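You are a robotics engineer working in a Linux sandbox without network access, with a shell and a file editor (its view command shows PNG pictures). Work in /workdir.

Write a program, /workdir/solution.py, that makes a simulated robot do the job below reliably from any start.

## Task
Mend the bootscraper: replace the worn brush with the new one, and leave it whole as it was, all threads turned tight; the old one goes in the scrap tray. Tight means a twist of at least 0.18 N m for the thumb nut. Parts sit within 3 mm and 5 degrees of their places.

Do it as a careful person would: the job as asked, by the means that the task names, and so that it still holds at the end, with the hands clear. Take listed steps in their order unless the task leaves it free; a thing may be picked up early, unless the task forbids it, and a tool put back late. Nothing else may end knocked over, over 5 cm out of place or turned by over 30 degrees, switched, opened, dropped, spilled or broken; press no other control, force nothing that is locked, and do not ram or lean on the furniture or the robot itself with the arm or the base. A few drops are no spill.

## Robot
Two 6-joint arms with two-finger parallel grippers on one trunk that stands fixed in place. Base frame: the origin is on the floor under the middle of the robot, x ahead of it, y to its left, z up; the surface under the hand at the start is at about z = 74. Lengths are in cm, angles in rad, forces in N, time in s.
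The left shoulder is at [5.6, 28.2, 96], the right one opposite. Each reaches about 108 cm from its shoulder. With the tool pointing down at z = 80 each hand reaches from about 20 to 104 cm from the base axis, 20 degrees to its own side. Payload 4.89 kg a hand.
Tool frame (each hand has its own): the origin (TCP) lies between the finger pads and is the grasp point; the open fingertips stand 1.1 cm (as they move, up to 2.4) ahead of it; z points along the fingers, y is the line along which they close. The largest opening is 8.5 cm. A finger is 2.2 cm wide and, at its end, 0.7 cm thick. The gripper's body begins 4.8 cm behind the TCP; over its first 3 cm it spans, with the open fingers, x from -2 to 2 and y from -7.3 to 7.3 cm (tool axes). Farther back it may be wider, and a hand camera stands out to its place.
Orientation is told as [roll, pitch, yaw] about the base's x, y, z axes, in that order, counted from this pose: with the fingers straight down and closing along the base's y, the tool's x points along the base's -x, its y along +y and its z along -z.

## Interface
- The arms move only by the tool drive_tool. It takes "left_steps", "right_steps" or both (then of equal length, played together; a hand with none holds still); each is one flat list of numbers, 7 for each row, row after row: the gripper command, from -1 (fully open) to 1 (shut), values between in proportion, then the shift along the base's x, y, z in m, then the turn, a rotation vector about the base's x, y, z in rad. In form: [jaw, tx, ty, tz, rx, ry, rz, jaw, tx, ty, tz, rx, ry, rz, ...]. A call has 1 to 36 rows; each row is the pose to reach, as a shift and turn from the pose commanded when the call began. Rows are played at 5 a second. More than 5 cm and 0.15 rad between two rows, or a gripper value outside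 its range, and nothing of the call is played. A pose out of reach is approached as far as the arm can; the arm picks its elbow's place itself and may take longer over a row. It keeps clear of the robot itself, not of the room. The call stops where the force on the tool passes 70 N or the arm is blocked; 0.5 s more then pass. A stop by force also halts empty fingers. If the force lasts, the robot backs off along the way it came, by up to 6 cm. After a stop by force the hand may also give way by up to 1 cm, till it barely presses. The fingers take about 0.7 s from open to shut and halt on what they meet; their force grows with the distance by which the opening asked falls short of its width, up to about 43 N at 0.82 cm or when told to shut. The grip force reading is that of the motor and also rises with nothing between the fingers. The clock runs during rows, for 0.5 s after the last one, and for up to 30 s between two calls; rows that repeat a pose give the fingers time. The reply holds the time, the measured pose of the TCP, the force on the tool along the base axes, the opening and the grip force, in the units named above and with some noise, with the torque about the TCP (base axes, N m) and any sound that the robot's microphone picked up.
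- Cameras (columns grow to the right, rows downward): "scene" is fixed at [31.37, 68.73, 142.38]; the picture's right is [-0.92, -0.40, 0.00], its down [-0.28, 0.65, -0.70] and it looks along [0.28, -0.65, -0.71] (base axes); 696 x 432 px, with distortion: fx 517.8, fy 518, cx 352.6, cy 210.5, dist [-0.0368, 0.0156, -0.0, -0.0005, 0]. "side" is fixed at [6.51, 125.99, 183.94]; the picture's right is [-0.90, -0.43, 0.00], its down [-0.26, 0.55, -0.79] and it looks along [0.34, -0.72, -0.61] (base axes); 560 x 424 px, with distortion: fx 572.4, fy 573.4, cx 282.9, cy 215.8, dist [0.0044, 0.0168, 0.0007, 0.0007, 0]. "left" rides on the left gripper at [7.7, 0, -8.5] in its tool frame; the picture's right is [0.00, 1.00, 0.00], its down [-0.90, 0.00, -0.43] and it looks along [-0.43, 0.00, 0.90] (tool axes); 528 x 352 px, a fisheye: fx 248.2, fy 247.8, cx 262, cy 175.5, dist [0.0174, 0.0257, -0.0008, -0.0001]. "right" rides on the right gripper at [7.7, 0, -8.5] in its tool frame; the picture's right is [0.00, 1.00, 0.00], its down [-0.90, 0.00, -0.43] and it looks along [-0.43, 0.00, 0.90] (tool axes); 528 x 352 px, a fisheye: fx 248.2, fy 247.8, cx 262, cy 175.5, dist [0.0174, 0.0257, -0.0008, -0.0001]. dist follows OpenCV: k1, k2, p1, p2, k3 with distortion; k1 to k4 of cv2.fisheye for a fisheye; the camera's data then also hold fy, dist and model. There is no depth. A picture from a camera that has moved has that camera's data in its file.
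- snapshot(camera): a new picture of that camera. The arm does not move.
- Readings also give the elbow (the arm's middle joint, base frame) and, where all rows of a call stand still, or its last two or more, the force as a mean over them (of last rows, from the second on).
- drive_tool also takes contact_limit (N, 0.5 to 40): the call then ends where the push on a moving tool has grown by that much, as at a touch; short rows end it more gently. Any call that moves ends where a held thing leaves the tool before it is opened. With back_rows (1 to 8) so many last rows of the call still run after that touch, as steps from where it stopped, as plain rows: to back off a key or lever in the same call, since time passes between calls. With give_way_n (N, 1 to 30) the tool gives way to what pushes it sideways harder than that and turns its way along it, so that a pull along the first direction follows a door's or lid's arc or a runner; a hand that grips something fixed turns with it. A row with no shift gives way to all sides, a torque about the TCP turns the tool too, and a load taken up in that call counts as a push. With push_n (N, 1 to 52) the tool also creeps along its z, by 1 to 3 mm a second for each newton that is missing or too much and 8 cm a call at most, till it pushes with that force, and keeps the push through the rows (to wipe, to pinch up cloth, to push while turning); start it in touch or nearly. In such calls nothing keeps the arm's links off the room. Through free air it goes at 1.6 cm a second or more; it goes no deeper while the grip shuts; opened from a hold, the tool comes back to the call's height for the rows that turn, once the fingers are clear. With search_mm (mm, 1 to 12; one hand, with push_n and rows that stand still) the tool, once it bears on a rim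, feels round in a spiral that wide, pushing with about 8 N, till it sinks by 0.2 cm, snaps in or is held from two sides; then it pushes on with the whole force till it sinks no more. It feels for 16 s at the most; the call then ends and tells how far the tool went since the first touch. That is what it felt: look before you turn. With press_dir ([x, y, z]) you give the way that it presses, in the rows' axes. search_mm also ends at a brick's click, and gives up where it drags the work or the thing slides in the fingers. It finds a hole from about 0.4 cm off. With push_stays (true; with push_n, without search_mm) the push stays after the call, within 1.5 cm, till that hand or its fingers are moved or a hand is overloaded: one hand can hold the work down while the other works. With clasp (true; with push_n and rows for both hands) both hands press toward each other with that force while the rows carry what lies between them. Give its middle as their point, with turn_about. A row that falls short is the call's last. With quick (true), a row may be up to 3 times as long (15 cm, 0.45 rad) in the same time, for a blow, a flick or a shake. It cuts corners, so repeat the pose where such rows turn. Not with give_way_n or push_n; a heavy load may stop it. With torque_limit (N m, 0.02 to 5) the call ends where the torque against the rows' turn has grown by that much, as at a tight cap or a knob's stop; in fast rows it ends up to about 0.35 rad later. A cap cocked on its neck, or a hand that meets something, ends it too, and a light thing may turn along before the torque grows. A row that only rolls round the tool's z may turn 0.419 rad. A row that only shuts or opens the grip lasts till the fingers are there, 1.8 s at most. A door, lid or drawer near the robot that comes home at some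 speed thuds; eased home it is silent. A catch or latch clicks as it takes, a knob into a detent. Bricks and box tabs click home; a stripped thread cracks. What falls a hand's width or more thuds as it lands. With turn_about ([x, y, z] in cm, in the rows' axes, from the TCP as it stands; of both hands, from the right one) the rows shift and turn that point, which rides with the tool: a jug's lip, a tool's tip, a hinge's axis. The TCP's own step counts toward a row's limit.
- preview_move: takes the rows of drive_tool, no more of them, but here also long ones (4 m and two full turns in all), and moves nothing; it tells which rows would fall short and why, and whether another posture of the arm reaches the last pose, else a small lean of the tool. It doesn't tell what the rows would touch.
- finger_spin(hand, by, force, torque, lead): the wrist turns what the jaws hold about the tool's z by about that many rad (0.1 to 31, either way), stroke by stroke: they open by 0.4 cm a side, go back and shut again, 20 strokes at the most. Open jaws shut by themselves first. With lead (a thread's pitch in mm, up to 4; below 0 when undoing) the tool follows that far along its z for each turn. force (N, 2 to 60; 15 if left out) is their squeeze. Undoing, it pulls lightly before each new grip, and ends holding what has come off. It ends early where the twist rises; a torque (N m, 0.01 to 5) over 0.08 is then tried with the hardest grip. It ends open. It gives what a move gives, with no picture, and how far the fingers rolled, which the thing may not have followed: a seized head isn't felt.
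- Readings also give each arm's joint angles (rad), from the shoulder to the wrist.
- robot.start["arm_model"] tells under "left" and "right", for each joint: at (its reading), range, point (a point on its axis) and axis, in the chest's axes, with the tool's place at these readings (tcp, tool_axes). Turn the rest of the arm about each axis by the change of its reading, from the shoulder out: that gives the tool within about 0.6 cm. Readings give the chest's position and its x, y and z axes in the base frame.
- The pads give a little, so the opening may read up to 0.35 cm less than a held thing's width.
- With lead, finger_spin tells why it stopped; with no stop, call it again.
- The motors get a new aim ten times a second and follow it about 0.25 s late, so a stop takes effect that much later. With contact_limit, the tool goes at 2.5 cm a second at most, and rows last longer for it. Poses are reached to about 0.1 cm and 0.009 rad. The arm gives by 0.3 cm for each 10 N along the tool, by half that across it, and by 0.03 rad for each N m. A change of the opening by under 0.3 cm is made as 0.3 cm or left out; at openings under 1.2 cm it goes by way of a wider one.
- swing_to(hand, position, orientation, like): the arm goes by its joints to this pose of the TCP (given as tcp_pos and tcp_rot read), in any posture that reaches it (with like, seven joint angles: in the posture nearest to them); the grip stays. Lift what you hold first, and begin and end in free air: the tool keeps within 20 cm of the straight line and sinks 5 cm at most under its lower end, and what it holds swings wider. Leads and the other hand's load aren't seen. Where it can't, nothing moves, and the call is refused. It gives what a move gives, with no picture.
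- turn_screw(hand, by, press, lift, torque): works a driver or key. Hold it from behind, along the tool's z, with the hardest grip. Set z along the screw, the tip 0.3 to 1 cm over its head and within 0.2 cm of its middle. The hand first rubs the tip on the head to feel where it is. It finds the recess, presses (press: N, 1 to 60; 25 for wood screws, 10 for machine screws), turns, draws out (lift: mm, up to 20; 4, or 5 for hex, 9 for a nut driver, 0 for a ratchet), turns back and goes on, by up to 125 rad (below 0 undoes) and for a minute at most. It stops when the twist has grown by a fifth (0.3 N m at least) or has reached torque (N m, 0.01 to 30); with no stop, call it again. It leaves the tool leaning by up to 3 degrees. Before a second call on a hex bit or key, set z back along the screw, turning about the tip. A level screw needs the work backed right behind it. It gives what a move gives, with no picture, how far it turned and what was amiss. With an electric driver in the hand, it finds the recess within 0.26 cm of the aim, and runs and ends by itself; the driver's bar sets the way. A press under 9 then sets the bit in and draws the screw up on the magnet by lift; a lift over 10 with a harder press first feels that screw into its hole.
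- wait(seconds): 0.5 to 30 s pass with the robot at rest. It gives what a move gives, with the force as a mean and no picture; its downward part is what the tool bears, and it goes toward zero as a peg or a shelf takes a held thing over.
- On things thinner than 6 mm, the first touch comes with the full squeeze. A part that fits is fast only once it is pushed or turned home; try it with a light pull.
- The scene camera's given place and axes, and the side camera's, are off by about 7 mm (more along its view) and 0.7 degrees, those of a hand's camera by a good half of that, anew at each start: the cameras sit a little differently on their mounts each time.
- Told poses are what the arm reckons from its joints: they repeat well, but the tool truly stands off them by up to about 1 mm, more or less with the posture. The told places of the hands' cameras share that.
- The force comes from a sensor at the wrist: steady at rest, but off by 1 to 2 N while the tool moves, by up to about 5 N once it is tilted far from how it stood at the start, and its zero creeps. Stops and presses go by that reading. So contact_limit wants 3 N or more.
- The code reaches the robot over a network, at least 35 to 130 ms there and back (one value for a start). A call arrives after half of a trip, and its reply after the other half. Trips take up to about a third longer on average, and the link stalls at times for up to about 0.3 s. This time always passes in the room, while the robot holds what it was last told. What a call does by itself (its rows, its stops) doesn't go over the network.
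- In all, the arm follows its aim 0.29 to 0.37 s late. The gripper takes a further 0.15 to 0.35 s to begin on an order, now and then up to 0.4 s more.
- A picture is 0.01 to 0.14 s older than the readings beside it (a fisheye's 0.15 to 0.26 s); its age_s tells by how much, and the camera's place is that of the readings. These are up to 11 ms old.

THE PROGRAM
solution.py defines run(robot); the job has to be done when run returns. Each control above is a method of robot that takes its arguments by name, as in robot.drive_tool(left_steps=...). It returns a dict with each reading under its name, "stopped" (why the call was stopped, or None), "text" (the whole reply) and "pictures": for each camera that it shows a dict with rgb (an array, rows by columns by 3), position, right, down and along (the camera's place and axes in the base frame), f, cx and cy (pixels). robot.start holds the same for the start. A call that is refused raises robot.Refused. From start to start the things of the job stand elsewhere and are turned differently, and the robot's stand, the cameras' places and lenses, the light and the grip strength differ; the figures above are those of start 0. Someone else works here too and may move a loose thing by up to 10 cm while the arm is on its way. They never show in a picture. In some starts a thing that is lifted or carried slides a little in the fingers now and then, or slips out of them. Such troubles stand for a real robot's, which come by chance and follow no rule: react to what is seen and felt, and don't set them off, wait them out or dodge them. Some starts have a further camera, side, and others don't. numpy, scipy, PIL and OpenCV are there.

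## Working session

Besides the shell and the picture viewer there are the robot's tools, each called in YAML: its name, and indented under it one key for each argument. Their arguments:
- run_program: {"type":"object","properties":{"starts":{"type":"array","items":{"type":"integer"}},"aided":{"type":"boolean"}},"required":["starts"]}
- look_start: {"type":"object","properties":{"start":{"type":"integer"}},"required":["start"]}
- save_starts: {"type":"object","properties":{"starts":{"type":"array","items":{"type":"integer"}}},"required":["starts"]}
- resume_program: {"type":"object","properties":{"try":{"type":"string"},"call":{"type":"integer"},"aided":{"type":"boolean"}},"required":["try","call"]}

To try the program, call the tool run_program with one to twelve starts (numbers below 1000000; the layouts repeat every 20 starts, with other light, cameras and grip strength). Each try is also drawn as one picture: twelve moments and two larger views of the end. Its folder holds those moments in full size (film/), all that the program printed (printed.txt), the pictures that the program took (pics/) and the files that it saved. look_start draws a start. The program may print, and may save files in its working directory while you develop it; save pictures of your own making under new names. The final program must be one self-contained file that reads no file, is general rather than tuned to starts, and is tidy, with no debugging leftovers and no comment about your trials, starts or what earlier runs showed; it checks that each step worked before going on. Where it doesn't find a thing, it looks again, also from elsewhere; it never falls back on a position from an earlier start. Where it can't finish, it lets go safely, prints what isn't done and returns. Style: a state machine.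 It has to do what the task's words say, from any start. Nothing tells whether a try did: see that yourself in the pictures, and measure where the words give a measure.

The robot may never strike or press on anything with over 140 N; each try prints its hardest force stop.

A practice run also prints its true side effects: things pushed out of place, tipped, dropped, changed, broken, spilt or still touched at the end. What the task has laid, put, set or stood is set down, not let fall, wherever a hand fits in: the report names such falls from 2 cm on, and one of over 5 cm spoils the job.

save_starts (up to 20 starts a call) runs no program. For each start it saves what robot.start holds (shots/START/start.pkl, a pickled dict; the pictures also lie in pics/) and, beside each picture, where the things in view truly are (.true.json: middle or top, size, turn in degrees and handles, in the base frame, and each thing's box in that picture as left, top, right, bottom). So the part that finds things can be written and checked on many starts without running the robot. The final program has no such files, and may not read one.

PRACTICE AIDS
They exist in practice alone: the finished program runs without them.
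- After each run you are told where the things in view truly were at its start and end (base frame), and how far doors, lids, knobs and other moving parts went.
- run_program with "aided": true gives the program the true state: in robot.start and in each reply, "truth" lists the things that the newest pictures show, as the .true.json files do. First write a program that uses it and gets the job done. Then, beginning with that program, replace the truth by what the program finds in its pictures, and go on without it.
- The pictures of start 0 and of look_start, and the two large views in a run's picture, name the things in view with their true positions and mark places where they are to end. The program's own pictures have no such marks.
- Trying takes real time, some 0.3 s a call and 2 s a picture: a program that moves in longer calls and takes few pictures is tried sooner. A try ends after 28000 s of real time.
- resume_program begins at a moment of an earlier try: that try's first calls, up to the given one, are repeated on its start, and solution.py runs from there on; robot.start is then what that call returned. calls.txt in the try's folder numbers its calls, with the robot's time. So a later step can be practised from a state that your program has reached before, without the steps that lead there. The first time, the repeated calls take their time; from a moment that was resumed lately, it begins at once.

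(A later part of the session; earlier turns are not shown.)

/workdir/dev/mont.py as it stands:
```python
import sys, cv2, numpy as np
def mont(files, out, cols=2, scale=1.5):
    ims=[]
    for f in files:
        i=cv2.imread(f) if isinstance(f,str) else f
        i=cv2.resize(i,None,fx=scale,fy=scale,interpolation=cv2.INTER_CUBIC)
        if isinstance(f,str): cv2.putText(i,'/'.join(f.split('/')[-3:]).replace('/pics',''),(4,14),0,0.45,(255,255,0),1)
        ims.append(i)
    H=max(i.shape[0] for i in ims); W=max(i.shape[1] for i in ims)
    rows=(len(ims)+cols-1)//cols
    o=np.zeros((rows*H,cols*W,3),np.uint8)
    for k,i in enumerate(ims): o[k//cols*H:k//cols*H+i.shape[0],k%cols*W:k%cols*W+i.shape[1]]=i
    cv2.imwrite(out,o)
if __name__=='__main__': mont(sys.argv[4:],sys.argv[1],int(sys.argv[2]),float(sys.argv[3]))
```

```bash
cd /workdir && head -c 29000 src/40_task.py
```

```text
# ----------------------------------------------------------------- the job

MAT_Z = TABLE_Z + MAT
BOARD_Z = MAT_Z + BOARD_HEIGHT
CARRY_Z = BOARD_Z + STUD_HEIGHT + 1.0 + BRUSH_BACK      # a brush or the nut passes over the stud
OVER_WALLS_Z = BOARD_Z + WALL_HEIGHT + 2.0 + BRUSH_BACK

# Places in the tray's frame and in the scraper's, whose x points to the stud.
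IN_TRAY = Pose([0, 0, TRAY_FLOOR - TRAY_HEIGHT + BRUSH_BACK])
SEAT = Pose([0, 0, BRUSH_BACK], np.pi)
NUT_SEAT = Pose([HOLE_AT, 0, BRUSH_BACK + NUT_HEIGHT], np.pi)
NUT_RESTS = [Pose([12.3, side * 6.2, NUT_HEIGHT], np.pi) for side in (1, -1)]

# How things lie in the hand; a brush is held by its near end and points away from the camera.
BRUSH_HOLD, BRUSH_OPENING = Pose([8.8, 0, -0.9]), 5.6
NUT_HOLD, NUT_OPENING = Pose([0, 0, -1.0]), 4.2
NEAR_HOLE, FAR_HOLE, FAR_END = (Pose([u, 0, 0]) for u in (-HOLE_AT, HOLE_AT, BRUSH_LENGTH / 2))
UNDERSIDE = np.array([(u, v, -BRUSH_BACK) for u in np.linspace(-13, 13, 27) for v in (-2, 2)])

TIGHT, TWIST = 0.18, 0.35                               # N m: asked for, and applied
VISITS_ALLOWED = 12


class Thing:
    """How a thing looks, at about what height, and where it was last seen."""

    def __init__(self, name, pattern, z, measure, outline=None):
        self.name, self.pattern, self.z, self.measure, self.outline = name, pattern, z, measure, outline
        self.pose = None


class Job:
    """The state machine. Each state is a method that returns the next one.

    The states named look_at_... judge how far the work has come, and so check
    the steps before them. After a setback the hands set down what they hold,
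    and the work goes on from the last of these states.
    """

    def __init__(self, robot):
        self.robot = robot
        self.fitter, self.remover = Arm(robot, "right"), Arm(robot, "left")
        self.scraper = Thing("scraper", FRAME_PATTERN, BOARD_Z, self.measure_flat, BOARD_OUTLINE)
        self.tray = Thing("tray", TRAY_PATTERN, MAT_Z + TRAY_HEIGHT, self.measure_flat, TRAY_OUTLINE)
        self.worn = Thing("worn brush", WORN_BRUSH_PATTERN, MAT_Z + BRUSH_BACK + 1.0, self.measure_brush)
        self.new = Thing("new brush", NEW_BRUSH_PATTERN, MAT_Z + BRUSH_BACK + 1.0, self.measure_brush)
        self.nut = Thing("nut", NUT_PATTERN, BOARD_Z + NUT_HEIGHT, self.measure_nut)
        self.hold = None
        self.swings = cycle((0.0, 0.008, -0.008, 0.016, -0.016))
        self.twist = 0.0
        self.to_do = {self.worn: "the worn brush isn't in the tray",
                      self.new: "the new brush isn't fitted",
                      self.nut: "the nut isn't tightened on the new brush"}

    def run(self):
        state = checkpoint = self.survey
        visits = Counter()
        while state is not None and visits[state] < VISITS_ALLOWED:
            visits[state] += 1
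            if state.__name__.startswith("look_at"):
                checkpoint = state
            try:
                state = state()
            except (Setback, self.robot.Refused) as setback:
                print(f"{state.__name__}: {setback}")
                self.with_both_arms(Arm.let_go)
                state = checkpoint
        self.with_both_arms(Arm.let_go)
        self.with_both_arms(Arm.park)
        print("Not done: " + "; ".join(self.to_do.values()) if self.to_do else
              f"Done. The nut holds a twist of {self.twist:.2f} N m.")

    def with_both_arms(self, action):
        for arm in (self.fitter, self.remover):
            try:
                action(arm)
            except (Setback, self.robot.Refused) as setback:
                print(f"{action.__name__}: {setback}")

    # States: getting to know the place

    def survey(self):
        """Find the scraper roughly in the first pictures."""
        pictures, middle = self.robot.start["pictures"], np.array([65.0, 0.0, BOARD_Z])
        hands = [View(pictures[arm.name], arm.camera, arm.pose, arm.opening)
                 for arm in (self.fitter, self.remover)]
        scene = [View(pictures["scene"], Camera(pictures["scene"]))]
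        pose, _ = max((search(views, FRAME_PATTERN, middle, 45, cell=0.5) for views in (hands, scene)),
                      key=lambda found: found[1])
        self.scraper.pose = pose.facing(-np.pi / 2)
        return self.look_at_scraper

    def look_at_scraper(self):
        """Calibrate the cameras; the hand at the nut's end of the scraper is to be the fitter."""
        for arm in (self.remover, self.fitter):
            if not arm.camera.calibrated:
                self.calibrate(arm)
        for _ in range(2):
            seat = self.frame @ NUT_SEAT
            self.remover.park()
            if search([self.fitter.look_at(seat)], NUT_PATTERN, seat.origin, 1.5, [0], 0.15)[1] > 0.7:
                self.nut.pose, self.worn.pose = seat, self.frame @ SEAT
                return self.look_at_nut_to_remove
            self.scraper.pose, self.fitter, self.remover = self.frame.reversed(), self.remover, self.fitter
        self.find(self.fitter, self.scraper)
        raise Setback("the nut doesn't show on either end")

    # States: taking the nut off

    def look_at_nut_to_remove(self):
        self.track_frame(self.fitter, self.find(self.fitter, self.nut))
        u, v, _ = self.frame.to_own(self.nut.pose.origin)
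        if self.nut_on_stud():
            return self.unscrew_nut
        if abs(v) < 4.6 and abs(u) < BOARD_LENGTH / 2:
            self.straddle_nut()
            return self.lay_nut_aside
        return self.look_at_worn_brush

    def unscrew_nut(self):
        arm = self.fitter
        self.straddle_nut()
        for _ in range(4):
            if "come off" in arm.spin(by=-25.0, lead=-THREAD_PITCH_MM, force=25, torque=1.0):
                return self.lay_nut_aside
        arm.open(NUT_OPENING)
        return self.look_at_nut_to_remove

    def lay_nut_aside(self):
        arm = self.fitter
        rest = min((self.frame @ rest for rest in NUT_RESTS), key=lambda p: apart(p.origin, arm.shoulder))
        self.grip_nut()
        self.carry_nut(rest)
        self.set_down(arm, self.nut, rest, NUT_OPENING)
        return self.look_at_nut_to_remove

    # States: scrapping the worn brush

    def look_at_worn_brush(self):
        arm = self.remover
        self.find(arm, self.tray)
        view = self.find(arm, self.worn)
        if self.in_tray(self.worn.pose):
            self.to_do.pop(self.worn, None)
            return self.look_at_new_brush
        self.track_frame(arm, view)
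        return self.scrap_worn_brush

    def scrap_worn_brush(self):
        arm = self.remover
        self.tray.pose = self.tray.pose.facing(self.handy_yaw(arm))
        self.pick_brush(arm, self.worn)
        self.bring_over(arm, self.worn, self.tray, IN_TRAY)
        self.set_down(arm, self.worn, self.tray.pose @ IN_TRAY, BRUSH_OPENING)
        return self.look_at_worn_brush

    # States: fitting the new brush

    def look_at_new_brush(self):
        self.locate_frame(self.fitter)
        self.find(self.fitter, self.new)
        if self.is_seated(self.new.pose):
            self.to_do.pop(self.new, None)
            return self.look_at_nut_to_fit
        return self.fit_new_brush

    def fit_new_brush(self):
        """Each time that the far hole has missed the pin, the brush is swung another way about the stud."""
        arm = self.fitter
        self.pick_brush(arm, self.new)
        self.bring_over(arm, self.new, self.scraper, SEAT)
        seat = self.thread_on_stud(arm) @ NEAR_HOLE @ Pose([0, 0, 0], next(self.swings)) @ FAR_HOLE
        arm.true_up(seat.raised(PIN_HEIGHT + 0.4) @ self.hold.inverse)
        self.set_down(arm, self.new, seat, BRUSH_OPENING)
        return self.look_at_new_brush

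    # States: putting the nut back

    def look_at_nut_to_fit(self):
        self.track_frame(self.fitter, self.find(self.fitter, self.nut))
        self.straddle_nut()
        return self.tighten_nut if self.nut_on_stud() else self.start_nut

    def start_nut(self):
        arm = self.fitter
        self.grip_nut()
        for _ in range(3):
            seat = self.frame @ NUT_SEAT
            self.carry_nut(seat)
            arm.feel_way(seat.raised(0.3) @ self.hold.inverse, step=0.15, limit=3)
            if "sank" in (arm.drive([arm.aim] * 10, push_n=8, search_mm=3) or ""):
                self.nut.pose = arm.pose @ self.hold
                return self.tighten_nut
            arm.aim = arm.pose
        raise Setback("the nut didn't go onto the stud")

    def tighten_nut(self):
        for _ in range(4):
            if self.fitter.spin(by=25.0, lead=THREAD_PITCH_MM, force=20, torque=TWIST):
                break
        self.fitter.open(NUT_OPENING)
        return self.check_nut

    def check_nut(self):
        self.nut.pose = self.frame @ NUT_SEAT
        self.straddle_nut()
        self.twist = self.try_twist(self.fitter)
        if self.twist < 1.2 * TIGHT:
            raise Setback("the nut still turns")
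        if self.nut.pose.origin[2] > (self.frame @ NUT_SEAT).origin[2] + 0.3:
            return self.unscrew_nut
        del self.to_do[self.nut]
        return None

    # Finding things

    @property
    def frame(self):
        return self.scraper.pose

    def inward_yaw(self, arm):
        """The direction along the scraper from this hand's end to its middle."""
        return self.frame.reversed().yaw if arm is self.fitter else self.frame.yaw

    def handy_yaw(self, arm):
        """Midway between pointing away from the robot and pointing into the scraper."""
        return self.inward_yaw(arm) + arm.side * np.pi / 4

    def lookouts(self, arm, thing):
        """Where to look for a thing, from what height and how far around: where it was, then all over."""
        place = thing.pose
        if place is None:
            place = Pose(self.frame.origin - 27 * heading(self.inward_yaw(arm)), self.frame.yaw + np.pi / 2)
        else:
            yield place.facing(self.handy_yaw(arm)), LOOK_Z, 3
        yield place.facing(self.handy_yaw(arm)), LOOK_Z, 24
        yield Pose(place.origin, place.yaw + np.pi / 2).facing(self.handy_yaw(arm)), HIGH_Z, 24
        for x, y in ((55, 30), (75, 30), (75, 0), (55, 0), (55, -20)):
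            yield Pose([x, arm.side * y, TABLE_Z]), HIGH_Z, 24

    def find(self, arm, thing):
        """Search for a thing's colours and measure its pose. Gives the view that shows it."""
        (self.remover if arm is self.fitter else self.fitter).park()
        options = dict(yaws=[self.inward_yaw(arm)], cell=0.2) if thing is self.nut else {}
        for lookout, z, reach in self.lookouts(arm, thing):
            view = arm.look_at(lookout, z)
            pose, score = search([view], thing.pattern, at_height(lookout.origin, thing.z), reach, **options)
            if score < (0.7 if reach < 10 else 0.55):
                continue
            if z != LOOK_Z or apart(pose.origin, lookout.origin) > 2.5 or abs(np.sin(pose.yaw - lookout.yaw)) > 0.3:
                view = arm.look_at(pose.facing(self.handy_yaw(arm)))
                pose, _ = search([view], thing.pattern, pose.origin, 8, **options)
            pose = thing.measure(thing, view, pose, arm)
            if pose is not None:
                thing.pose = pose if thing.pose is None else pose.facing(thing.pose.yaw)
                return view
        raise Setback(f"the {thing.name} wasn't found")

    def measure_flat(self, thing, view, guess, arm):
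        """The pose of the scraper or the tray, or None."""
        guesses = [guess @ Pose([shift, 0, 0]) for shift in (0, -0.8, 0.8)]
        found = best_fit(view, thing.outline, guesses, FLAT, calibrate=not arm.camera.calibrated,
                         boxes=wall_boxes(guess if thing is self.scraper else self.frame))
        return found.pose if found.share > 0.65 else None

    def measure_nut(self, nut, view, guess, arm):
        """The nut's pose, or None. From afar its height is unsure, so it is taken to lie on what is there."""
        for z, length, width in ((BOARD_Z + BRUSH_BACK, BRUSH_LENGTH, BRUSH_WIDTH),
                                 (BOARD_Z, BOARD_LENGTH, BOARD_WIDTH), (MAT_Z, np.inf, np.inf)):
            guess = view.along_sight(guess, z + NUT_HEIGHT - guess.origin[2])
            if np.all(np.abs(self.frame.to_own(guess.origin)[:2]) < (length / 2, width / 2)):
                break
        guesses = [guess @ Pose([*shift, 0]) for shift in np.vstack([[0, 0], ring(0.5, 6)])]
        found = best_fit(view, NUT_OUTLINE, guesses, FLAT, spans=(0.4, 0.2, 0.1))
        return found.pose if found.share > 0.65 else None

    def measure_brush(self, brush, view, guess, arm):
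        """A brush's pose from a closer look at each of its ends, or None."""
        guess = guess.facing(self.handy_yaw(arm))
        close = arm.look_at(guess, TRAVEL_Z)
        near = fit_end(close, [close.along_sight(guess @ NEAR_HOLE @ Pose([shift, 0, 0]), rise)
                               for rise in (0, 2.5) for shift in (0, -0.5, 0.5, -1, 1, -1.5, 1.5)], LYING)
        if near is None:
            return None
        end = near.levelled() @ FAR_HOLE @ FAR_HOLE
        far = fit_end(arm.look_at(end, TRAVEL_Z),
                      [(end @ Pose([0, shift, rise])).reversed()
                       for shift in (0, -0.5, 0.5) for rise in (0, 1.4, -1.4, 2.8, -2.8, 4.2, -4.2)], LYING)
        if far is None or abs(np.linalg.norm(far.origin - near.origin) - 2 * HOLE_AT) > 0.6:
            return None
        x, y, z = far.origin - near.origin
        return Pose((near.origin + far.origin) / 2, np.arctan2(y, x), -np.arctan2(z, np.hypot(x, y)))

    def has_moved(self, thing, view):
        found = fit([view], thing.outline, thing.pose, FLAT, boxes=wall_boxes(self.frame))
        return found.share < 0.6 or apart(found.pose.origin, thing.pose.origin) > 0.5

    def track_frame(self, arm, view):
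        if self.has_moved(self.scraper, view):
            self.locate_frame(arm)

    def along_frame(self, yaw):
        """A lookout from which both ends of the board show."""
        return Pose(self.frame.origin + 1.7 * heading(yaw), yaw)

    def locate_frame(self, arm):
        self.find(arm, self.scraper)
        view = arm.look_at(self.along_frame(self.inward_yaw(arm)), CLOSE_Z)
        self.scraper.pose = self.measure_flat(self.scraper, view, self.frame, arm) or self.frame

    def calibrate(self, arm):
        """Fit the camera's mount and the scraper's pose together, to views from all sides."""
        self.find(arm, self.scraper)
        inward = self.inward_yaw(arm)
        across = Pose(self.frame.origin, inward + np.pi / 2).facing(self.handy_yaw(arm))
        views = [arm.look_at(self.along_frame(inward + np.pi), CLOSE_Z),
                 arm.look_at(across @ Pose([6, 9, 0]), CLOSE_Z),
                 arm.look_at(across @ Pose([6, 0, 0]), LOOK_Z + 4),
                 arm.look_at(across @ Pose([6, -9, 0]), CLOSE_Z),
                 arm.look_at(self.along_frame(inward), CLOSE_Z)]
        found = fit(views, BOARD_OUTLINE, self.frame, FLAT, spans=(1.2, 0.7, 0.35, 0.15, 0.08),
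                    boxes=wall_boxes(self.frame), calibrate=True)
        if found.share < 0.85:
            raise Setback("the views of the scraper don't agree")
        self.scraper.pose, arm.camera.mount = found.pose, found.mount

    # Judging where things are

    def nut_on_stud(self):
        return apart(self.nut.pose.origin, (self.frame @ NUT_SEAT).origin) < 0.7

    def in_tray(self, brush):
        u, v, z = self.tray.pose.to_own(brush.to_base(UNDERSIDE)).T
        return np.abs(u).max() < TRAY_LENGTH / 2 and np.abs(v).max() < TRAY_WIDTH / 2 and z.max() < -0.9

    def is_seated(self, brush):
        holes, seat = np.array([NEAR_HOLE.origin, FAR_HOLE.origin]), self.frame @ SEAT
        return np.all(np.abs(seat.to_own(brush.facing(seat.yaw).to_base(holes)) - holes) < (0.4, 0.4, 0.6))

    def hits(self, points, margin, with_brush=False):
        """Whether any of the points lies in the scraper or the tray's rim, or within the margin beside them."""
        u, v, z = self.frame.to_own(points).T
        u, v = np.abs(u) - margin, np.abs(v)
        hit = (u < BOARD_LENGTH / 2) & (v < BOARD_WIDTH / 2 + margin) & (z < -0.3)
        hit |= (u < WALL_END) & (v > WALL_INSIDE - margin) & (v < WALL_OUTSIDE + margin) & (z < WALL_HEIGHT)
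        if with_brush:
            top = np.where(u < BRISTLE_END, BRUSH_BACK + BRISTLE_HEIGHT, BRUSH_BACK - 0.3)
            hit |= (u < BRUSH_LENGTH / 2) & (v < BRUSH_WIDTH / 2 + margin) & (z < top)
        if self.tray.pose is not None:
            u, v, z = self.tray.pose.to_own(points).T
            outside = np.maximum(np.abs(u) - TRAY_LENGTH / 2, np.abs(v) - TRAY_WIDTH / 2)
            hit |= (outside > -0.3 - margin) & (outside < margin) & (z < -0.3)
        return bool(hit.any())

    def first_free_grip(self, arm, tools, opening, with_brush=False):
        """The first of these poses that the hand reaches without touching anything."""
        for margin in (0.3, 0.0):
            for tool in tools:
                if arm.reaches(tool.raised(4)) and not self.hits(tool.to_base(hand_points(opening)), margin, with_brush):
                    return tool
        raise Setback("there is no room for a grip")

    # Handling the brushes

    def pick_brush(self, arm, brush):
        """Grip a brush by one end and lift it, checking on the way that its other end comes along."""
        first = brush.pose.facing(self.handy_yaw(arm))
        tool = self.first_free_grip(arm, [(end @ BRUSH_HOLD.inverse).levelled()
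                                          for end in (first, first.reversed())], BRUSH_OPENING)
        arm.travel(tool.raised(4), BRUSH_OPENING)
        view, end = arm.look(), first.facing(tool.yaw) @ NEAR_HOLE
        end = fit_end(view, [view.along_sight(end @ Pose([shift, 0, 0]), rise)
                             for rise in (0, -0.8, 0.8, -2.0) for shift in (0, -0.4, 0.4)], ALIGNED)
        if end is None:
            raise Setback(f"the {brush.name} isn't where it was")
        brush.pose = end @ FAR_HOLE
        tool = (brush.pose @ BRUSH_HOLD.inverse).levelled()
        arm.move(tool.raised(3), tool, step=0.4, limit=5)
        arm.grip(BRUSH_WIDTH)
        self.hold = arm.pose.inverse @ brush.pose
        self.see_held_brush(arm, brush)
        droop, lift = self.hold.pitch, CARRY_Z - BRUSH_BACK - brush.pose.to_base(UNDERSIDE)[:, 2].min()
        for height in np.linspace(0, max(lift, 1.0), 4)[1:]:
            arm.move(tool.raised(height), step=0.4, limit=8)
            self.see_held_brush(arm, brush)
            if self.hold.pitch - droop > 0.045:
                raise Setback(f"the {brush.name} tipped in the fingers")

    def see_held_brush(self, arm, brush):
        """Measure how the brush lies in the hand; the flat pads keep it straight, but it may slide or droop."""
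        view = arm.look()
        hold = Pose([self.hold.origin[0], 0, self.hold.origin[2]], 0, self.hold.pitch)
        end = fit_end(view, [view.tool @ Pose([shift, 0, drop], 0, droop) @ hold @ NEAR_HOLE
                             for shift, drop in ((0, 0), (0, -0.5), (0.4, 0), (-0.4, 0))
                             for droop in (0, 0.12, 0.25, -0.12)], HELD)
        if end is None:
            raise Setback(f"the {brush.name} doesn't show in the fingers")
        brush.pose = end @ FAR_HOLE
        self.hold = view.tool.inverse @ brush.pose
        if abs(self.hold.pitch) > 0.3:
            raise Setback(f"the {brush.name} droops too far")
        return view

    def plan_route(self, arm, start, goal):
        """Level poses of the held brush from start to goal: low and between the walls, if there is a way."""
        def through(*poses):
            tips = [arm.unwound(pose @ FAR_END) for pose in poses]
            return [tip @ FAR_END.inverse for tip in path_through(tips, 1.0, 0.05)]

        def is_free(path, margin):
            tools = [pose @ self.hold.inverse for pose in path]
            points = [pose.to_base(UNDERSIDE) for pose in path]
            return all(map(arm.reaches, tools)) and not self.hits(np.vstack(points), margin)

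        start, goal = start.levelled(CARRY_Z), goal.levelled(CARRY_Z)
        mouth = Pose(at_height(self.frame.origin, CARRY_Z), self.inward_yaw(arm)) @ Pose([-WALL_END, 0, 0])
        gates = [[mouth @ Pose([-4, 0, 0], angle) @ FAR_END.inverse, mouth @ Pose([4, 0, 0]) @ FAR_END.inverse]
                 for angle in (0, 0.4, -0.4, 0.8, -0.8)]
        paths = sorted((through(start, *way, goal) for way in ([], *gates, *(gate[::-1] for gate in gates))), key=len)
        for margin in (1.2, 0.6, 0.0):
            for path in paths:
                if is_free(path, margin):
                    return [start, *path]
        return through(start, start.levelled(OVER_WALLS_Z), goal.levelled(OVER_WALLS_Z), goal)

    def carry_brush(self, arm, brush, goal):
        """Bring the held brush over the goal, levelling it after each leg of the way. Gives the last view."""
        path, done, stops = self.plan_route(arm, brush.pose, goal), 0, 0
        while stops < 4:
            leg = path[done:done + 14]
            try:
                stopped = arm.feel_way(*(pose @ self.hold.inverse for pose in leg), step=2.0, limit=6)
            finally:
                brush.pose = arm.pose @ self.hold
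            view = self.see_held_brush(arm, brush)
            if stopped:
                nearest = np.argmin([np.linalg.norm((pose @ NEAR_HOLE).origin - arm.pose.origin) for pose in leg])
                done, stops = max(done + nearest - 5, 0), stops + 1
            elif done + len(leg) < len(path):
                done += len(leg) - 1
            else:
                return view
        raise Setback(f"the {brush.name} meets something on its way")

    def bring_over(self, arm, brush, target, place):
        """Carry the held brush over its place on the scraper or in the tray, wherever that is by then."""
        for _ in range(3):
            view = self.carry_brush(arm, brush, target.pose @ place)
            if not self.has_moved(target, view):
                return
            pose = target.measure(target, view, search([view], target.pattern, target.pose.origin, 12)[0], arm)
            if pose is None:
                break
            target.pose = pose.facing(target.pose.yaw)
        raise Setback(f"the {target.name} isn't where it was")

    def thread_on_stud(self, arm):
        """Lower the held brush until the stud is in its hole. Gives the seat, as it was felt."""
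        for nudge in np.vstack([[0, 0], [0, 0], ring(0.15, 6), ring(0.3, 8)]):
            seat = self.frame @ SEAT @ Pose([*nudge, 0])
            arm.true_up(seat.raised(STUD_HEIGHT + 0.5) @ self.hold.inverse)
            if not arm.feel_way(seat.raised(PIN_HEIGHT + 0.4) @ self.hold.inverse, step=0.15, limit=4):
                return seat
            arm.move(arm.aim.raised(1.0), step=0.5)
            self.see_held_brush(arm, self.new)
        raise Setback("the stud didn't go into the hole")

    def set_down(self, arm, thing, place, opening):
        """Lower the held thing to its place, and let go once it bears there."""
        thing.pose, tool = place, place @ self.hold.inverse
        arm.move(tool.raised(min(arm.aim.origin[2] - tool.origin[2], 2.0)), step=0.4, limit=5)
        if not arm.feel_way(tool.raised(-0.9), step=0.12, limit=4):
            raise Setback(f"nothing bears the {thing.name} where it should")
        arm.open(opening)

    # Handling the nut

    def see_nut(self, guess):
        """The nut's pose, from close by."""
        view = self.fitter.look()
        pose, _ = search([view], NUT_PATTERN, guess.origin, 1.5, [guess.yaw], 0.1)
        guesses = [view.along_sight(start.levelled(), rise) for start in (guess, pose) for rise in (0, 0.7, -0.7)]
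        found = best_fit(view, NUT_OUTLINE, [guess, guess.raised(0.7), guess.raised(-0.5), *guesses], UPRIGHT,
                         spans=(0.35, 0.15, 0.06))
        if found.share < 0.65:
            raise Setback("the nut isn't where it should be")
        self.nut.pose = found.pose
        return found.pose

    def straddle_nut(self):
        """Put the open fingers round the nut."""
        arm = self.fitter
        turns = sorted(np.arange(-12, 12) * np.pi / 12, key=abs)
        tools = [Pose(self.nut.pose.origin - NUT_HOLD.origin, self.inward_yaw(arm) + angle) for angle in turns]
        tool = self.first_free_grip(arm, tools, NUT_OPENING, with_brush=True)
        arm.travel(tool.raised(3), NUT_OPENING)
        tool = Pose(self.see_nut(self.nut.pose).origin - NUT_HOLD.origin, tool.yaw)
        arm.move(tool.raised(2), tool, step=0.3, limit=5)

    def grip_nut(self):
        self.fitter.grip(2 * NUT_RADIUS)
        self.hold = NUT_HOLD

    def carry_nut(self, goal):
        """Lift the held nut and bring it over the goal, measuring how it lies in the fingers."""
        arm, goal = self.fitter, goal.levelled(CARRY_Z)

        def see_hold():
            self.hold = Pose(arm.pose.to_own(self.see_nut(arm.pose @ self.hold).origin))

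        try:
            arm.move(arm.aim.levelled(CARRY_Z - self.hold.origin[2]), step=0.5, limit=12)
            see_hold()
            start, end = arm.aim.levelled(CARRY_Z - self.hold.origin[2]), arm.unwound(goal @ self.hold.inverse)
            hand = [tool.to_base(hand_points(2 * NUT_RADIUS)) for tool in path_through([start, end], 1.0)]
            over = [start.levelled(TRAVEL_Z), end.levelled(TRAVEL_Z)] if self.hits(np.vstack(hand), 0.3, True) else []
            arm.move(start, *over, end, step=1.0, limit=6)
            see_hold()
            arm.move(goal @ self.hold.inverse, step=0.5)
        finally:
            self.nut.pose = (arm.pose @ self.hold).levelled()

    def try_twist(self, arm):
        """Grip the nut and twist it on in small steps. Gives the twist that it bore at two steps in a row."""
        arm.settle()
        zero, twists = arm.read("moment")[2], [0.0]
        arm.grip(2 * NUT_RADIUS)
        for _ in range(8):
            arm.drive([arm.aim @ Pose([0, 0, 0], -0.009)] * 3)
            twists.append(arm.read("moment")[2] - zero)
            if min(twists[-2:]) > 1.5 * TIGHT:
                break
        arm.open(NUT_OPENING)
        return max(map(min, twists, twists[1:]))


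def run(robot):
    Job(robot).run()
```

```bash
cd /workdir; ls runs | tail -20; cat dev/lib.py
```

```text
010_start0
011_start0
012_start0
012_start1
012_start10
012_start17
012_start2
012_start3
012_start4
012_start5
012_start6
012_start7
012_start8
012_start9
013_start0
013_start11
013_start17
013_start5
013_start6
013_start9
import sys,glob,time,pickle; sys.path.insert(0,'/workdir/dev')
from mont import mont
for f in sorted(glob.glob("/workdir/src/*.py"))[:int(__import__("os").environ.get("N",9))]: exec(compile(open(f).read(),f,'exec'))
np.set_printoptions(precision=2,suppress=True,linewidth=200)
Pose.__repr__=lambda p:'[%.2f %.2f %.2f | %.1f %.1f %.2f]' % (*p.origin, *np.degrees([p.roll, p.pitch, p.yaw]))
def load(run): return pickle.load(open(f'/workdir/runs/{run}/log.pkl','rb'))
def view_of(e):
    c=Camera(e['pic']); c.seat,c.seat_axes=e['seat']; c.mount=e['mount']; c.mat_colour=e['mat']
    return View(e['pic'],c,Pose.from_vector(e['tool']),e['width'])
def truth(e,name):
    for t in e['truth'] or []:
        if t.get('name')==name and 'centre' in t: return t
def tpose(t):
    dz={'scraper frame':2.0,'new brush':1.6,'worn brush':1.6,'thumb nut':1.6,'scrap tray':2.6}[t['name']]
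    return Pose([*t['centre'][:2],t['foot_top_z'][0]+dz],np.radians(t['yaw']))
def err(p,t):
    q=tpose(t); return np.r_[p.origin-q.origin,np.degrees(wrap(2*(p.yaw-q.yaw))/2)]
def draw(v,outline=None,pose=None,sc=2,more=()):
    im=cv2.resize((v.rgb*(0.6+0.4*v.clear[...,None]))[...,::-1].astype(np.uint8),None,fx=sc,fy=sc,interpolation=cv2.INTER_CUBIC)
    for (o,p),col in zip(([(outline,pose)] if outline is not None else [])+list(more),[(255,255,0),(255,0,255),(0,255,0)]):
        for x,y in v.project(p.to_base(o[:,:3])):
            if abs(x)<2000 and abs(y)<2000: cv2.circle(im,(int((x+.5)*sc),int((y+.5)*sc)),1,col,-1)
    return im
```

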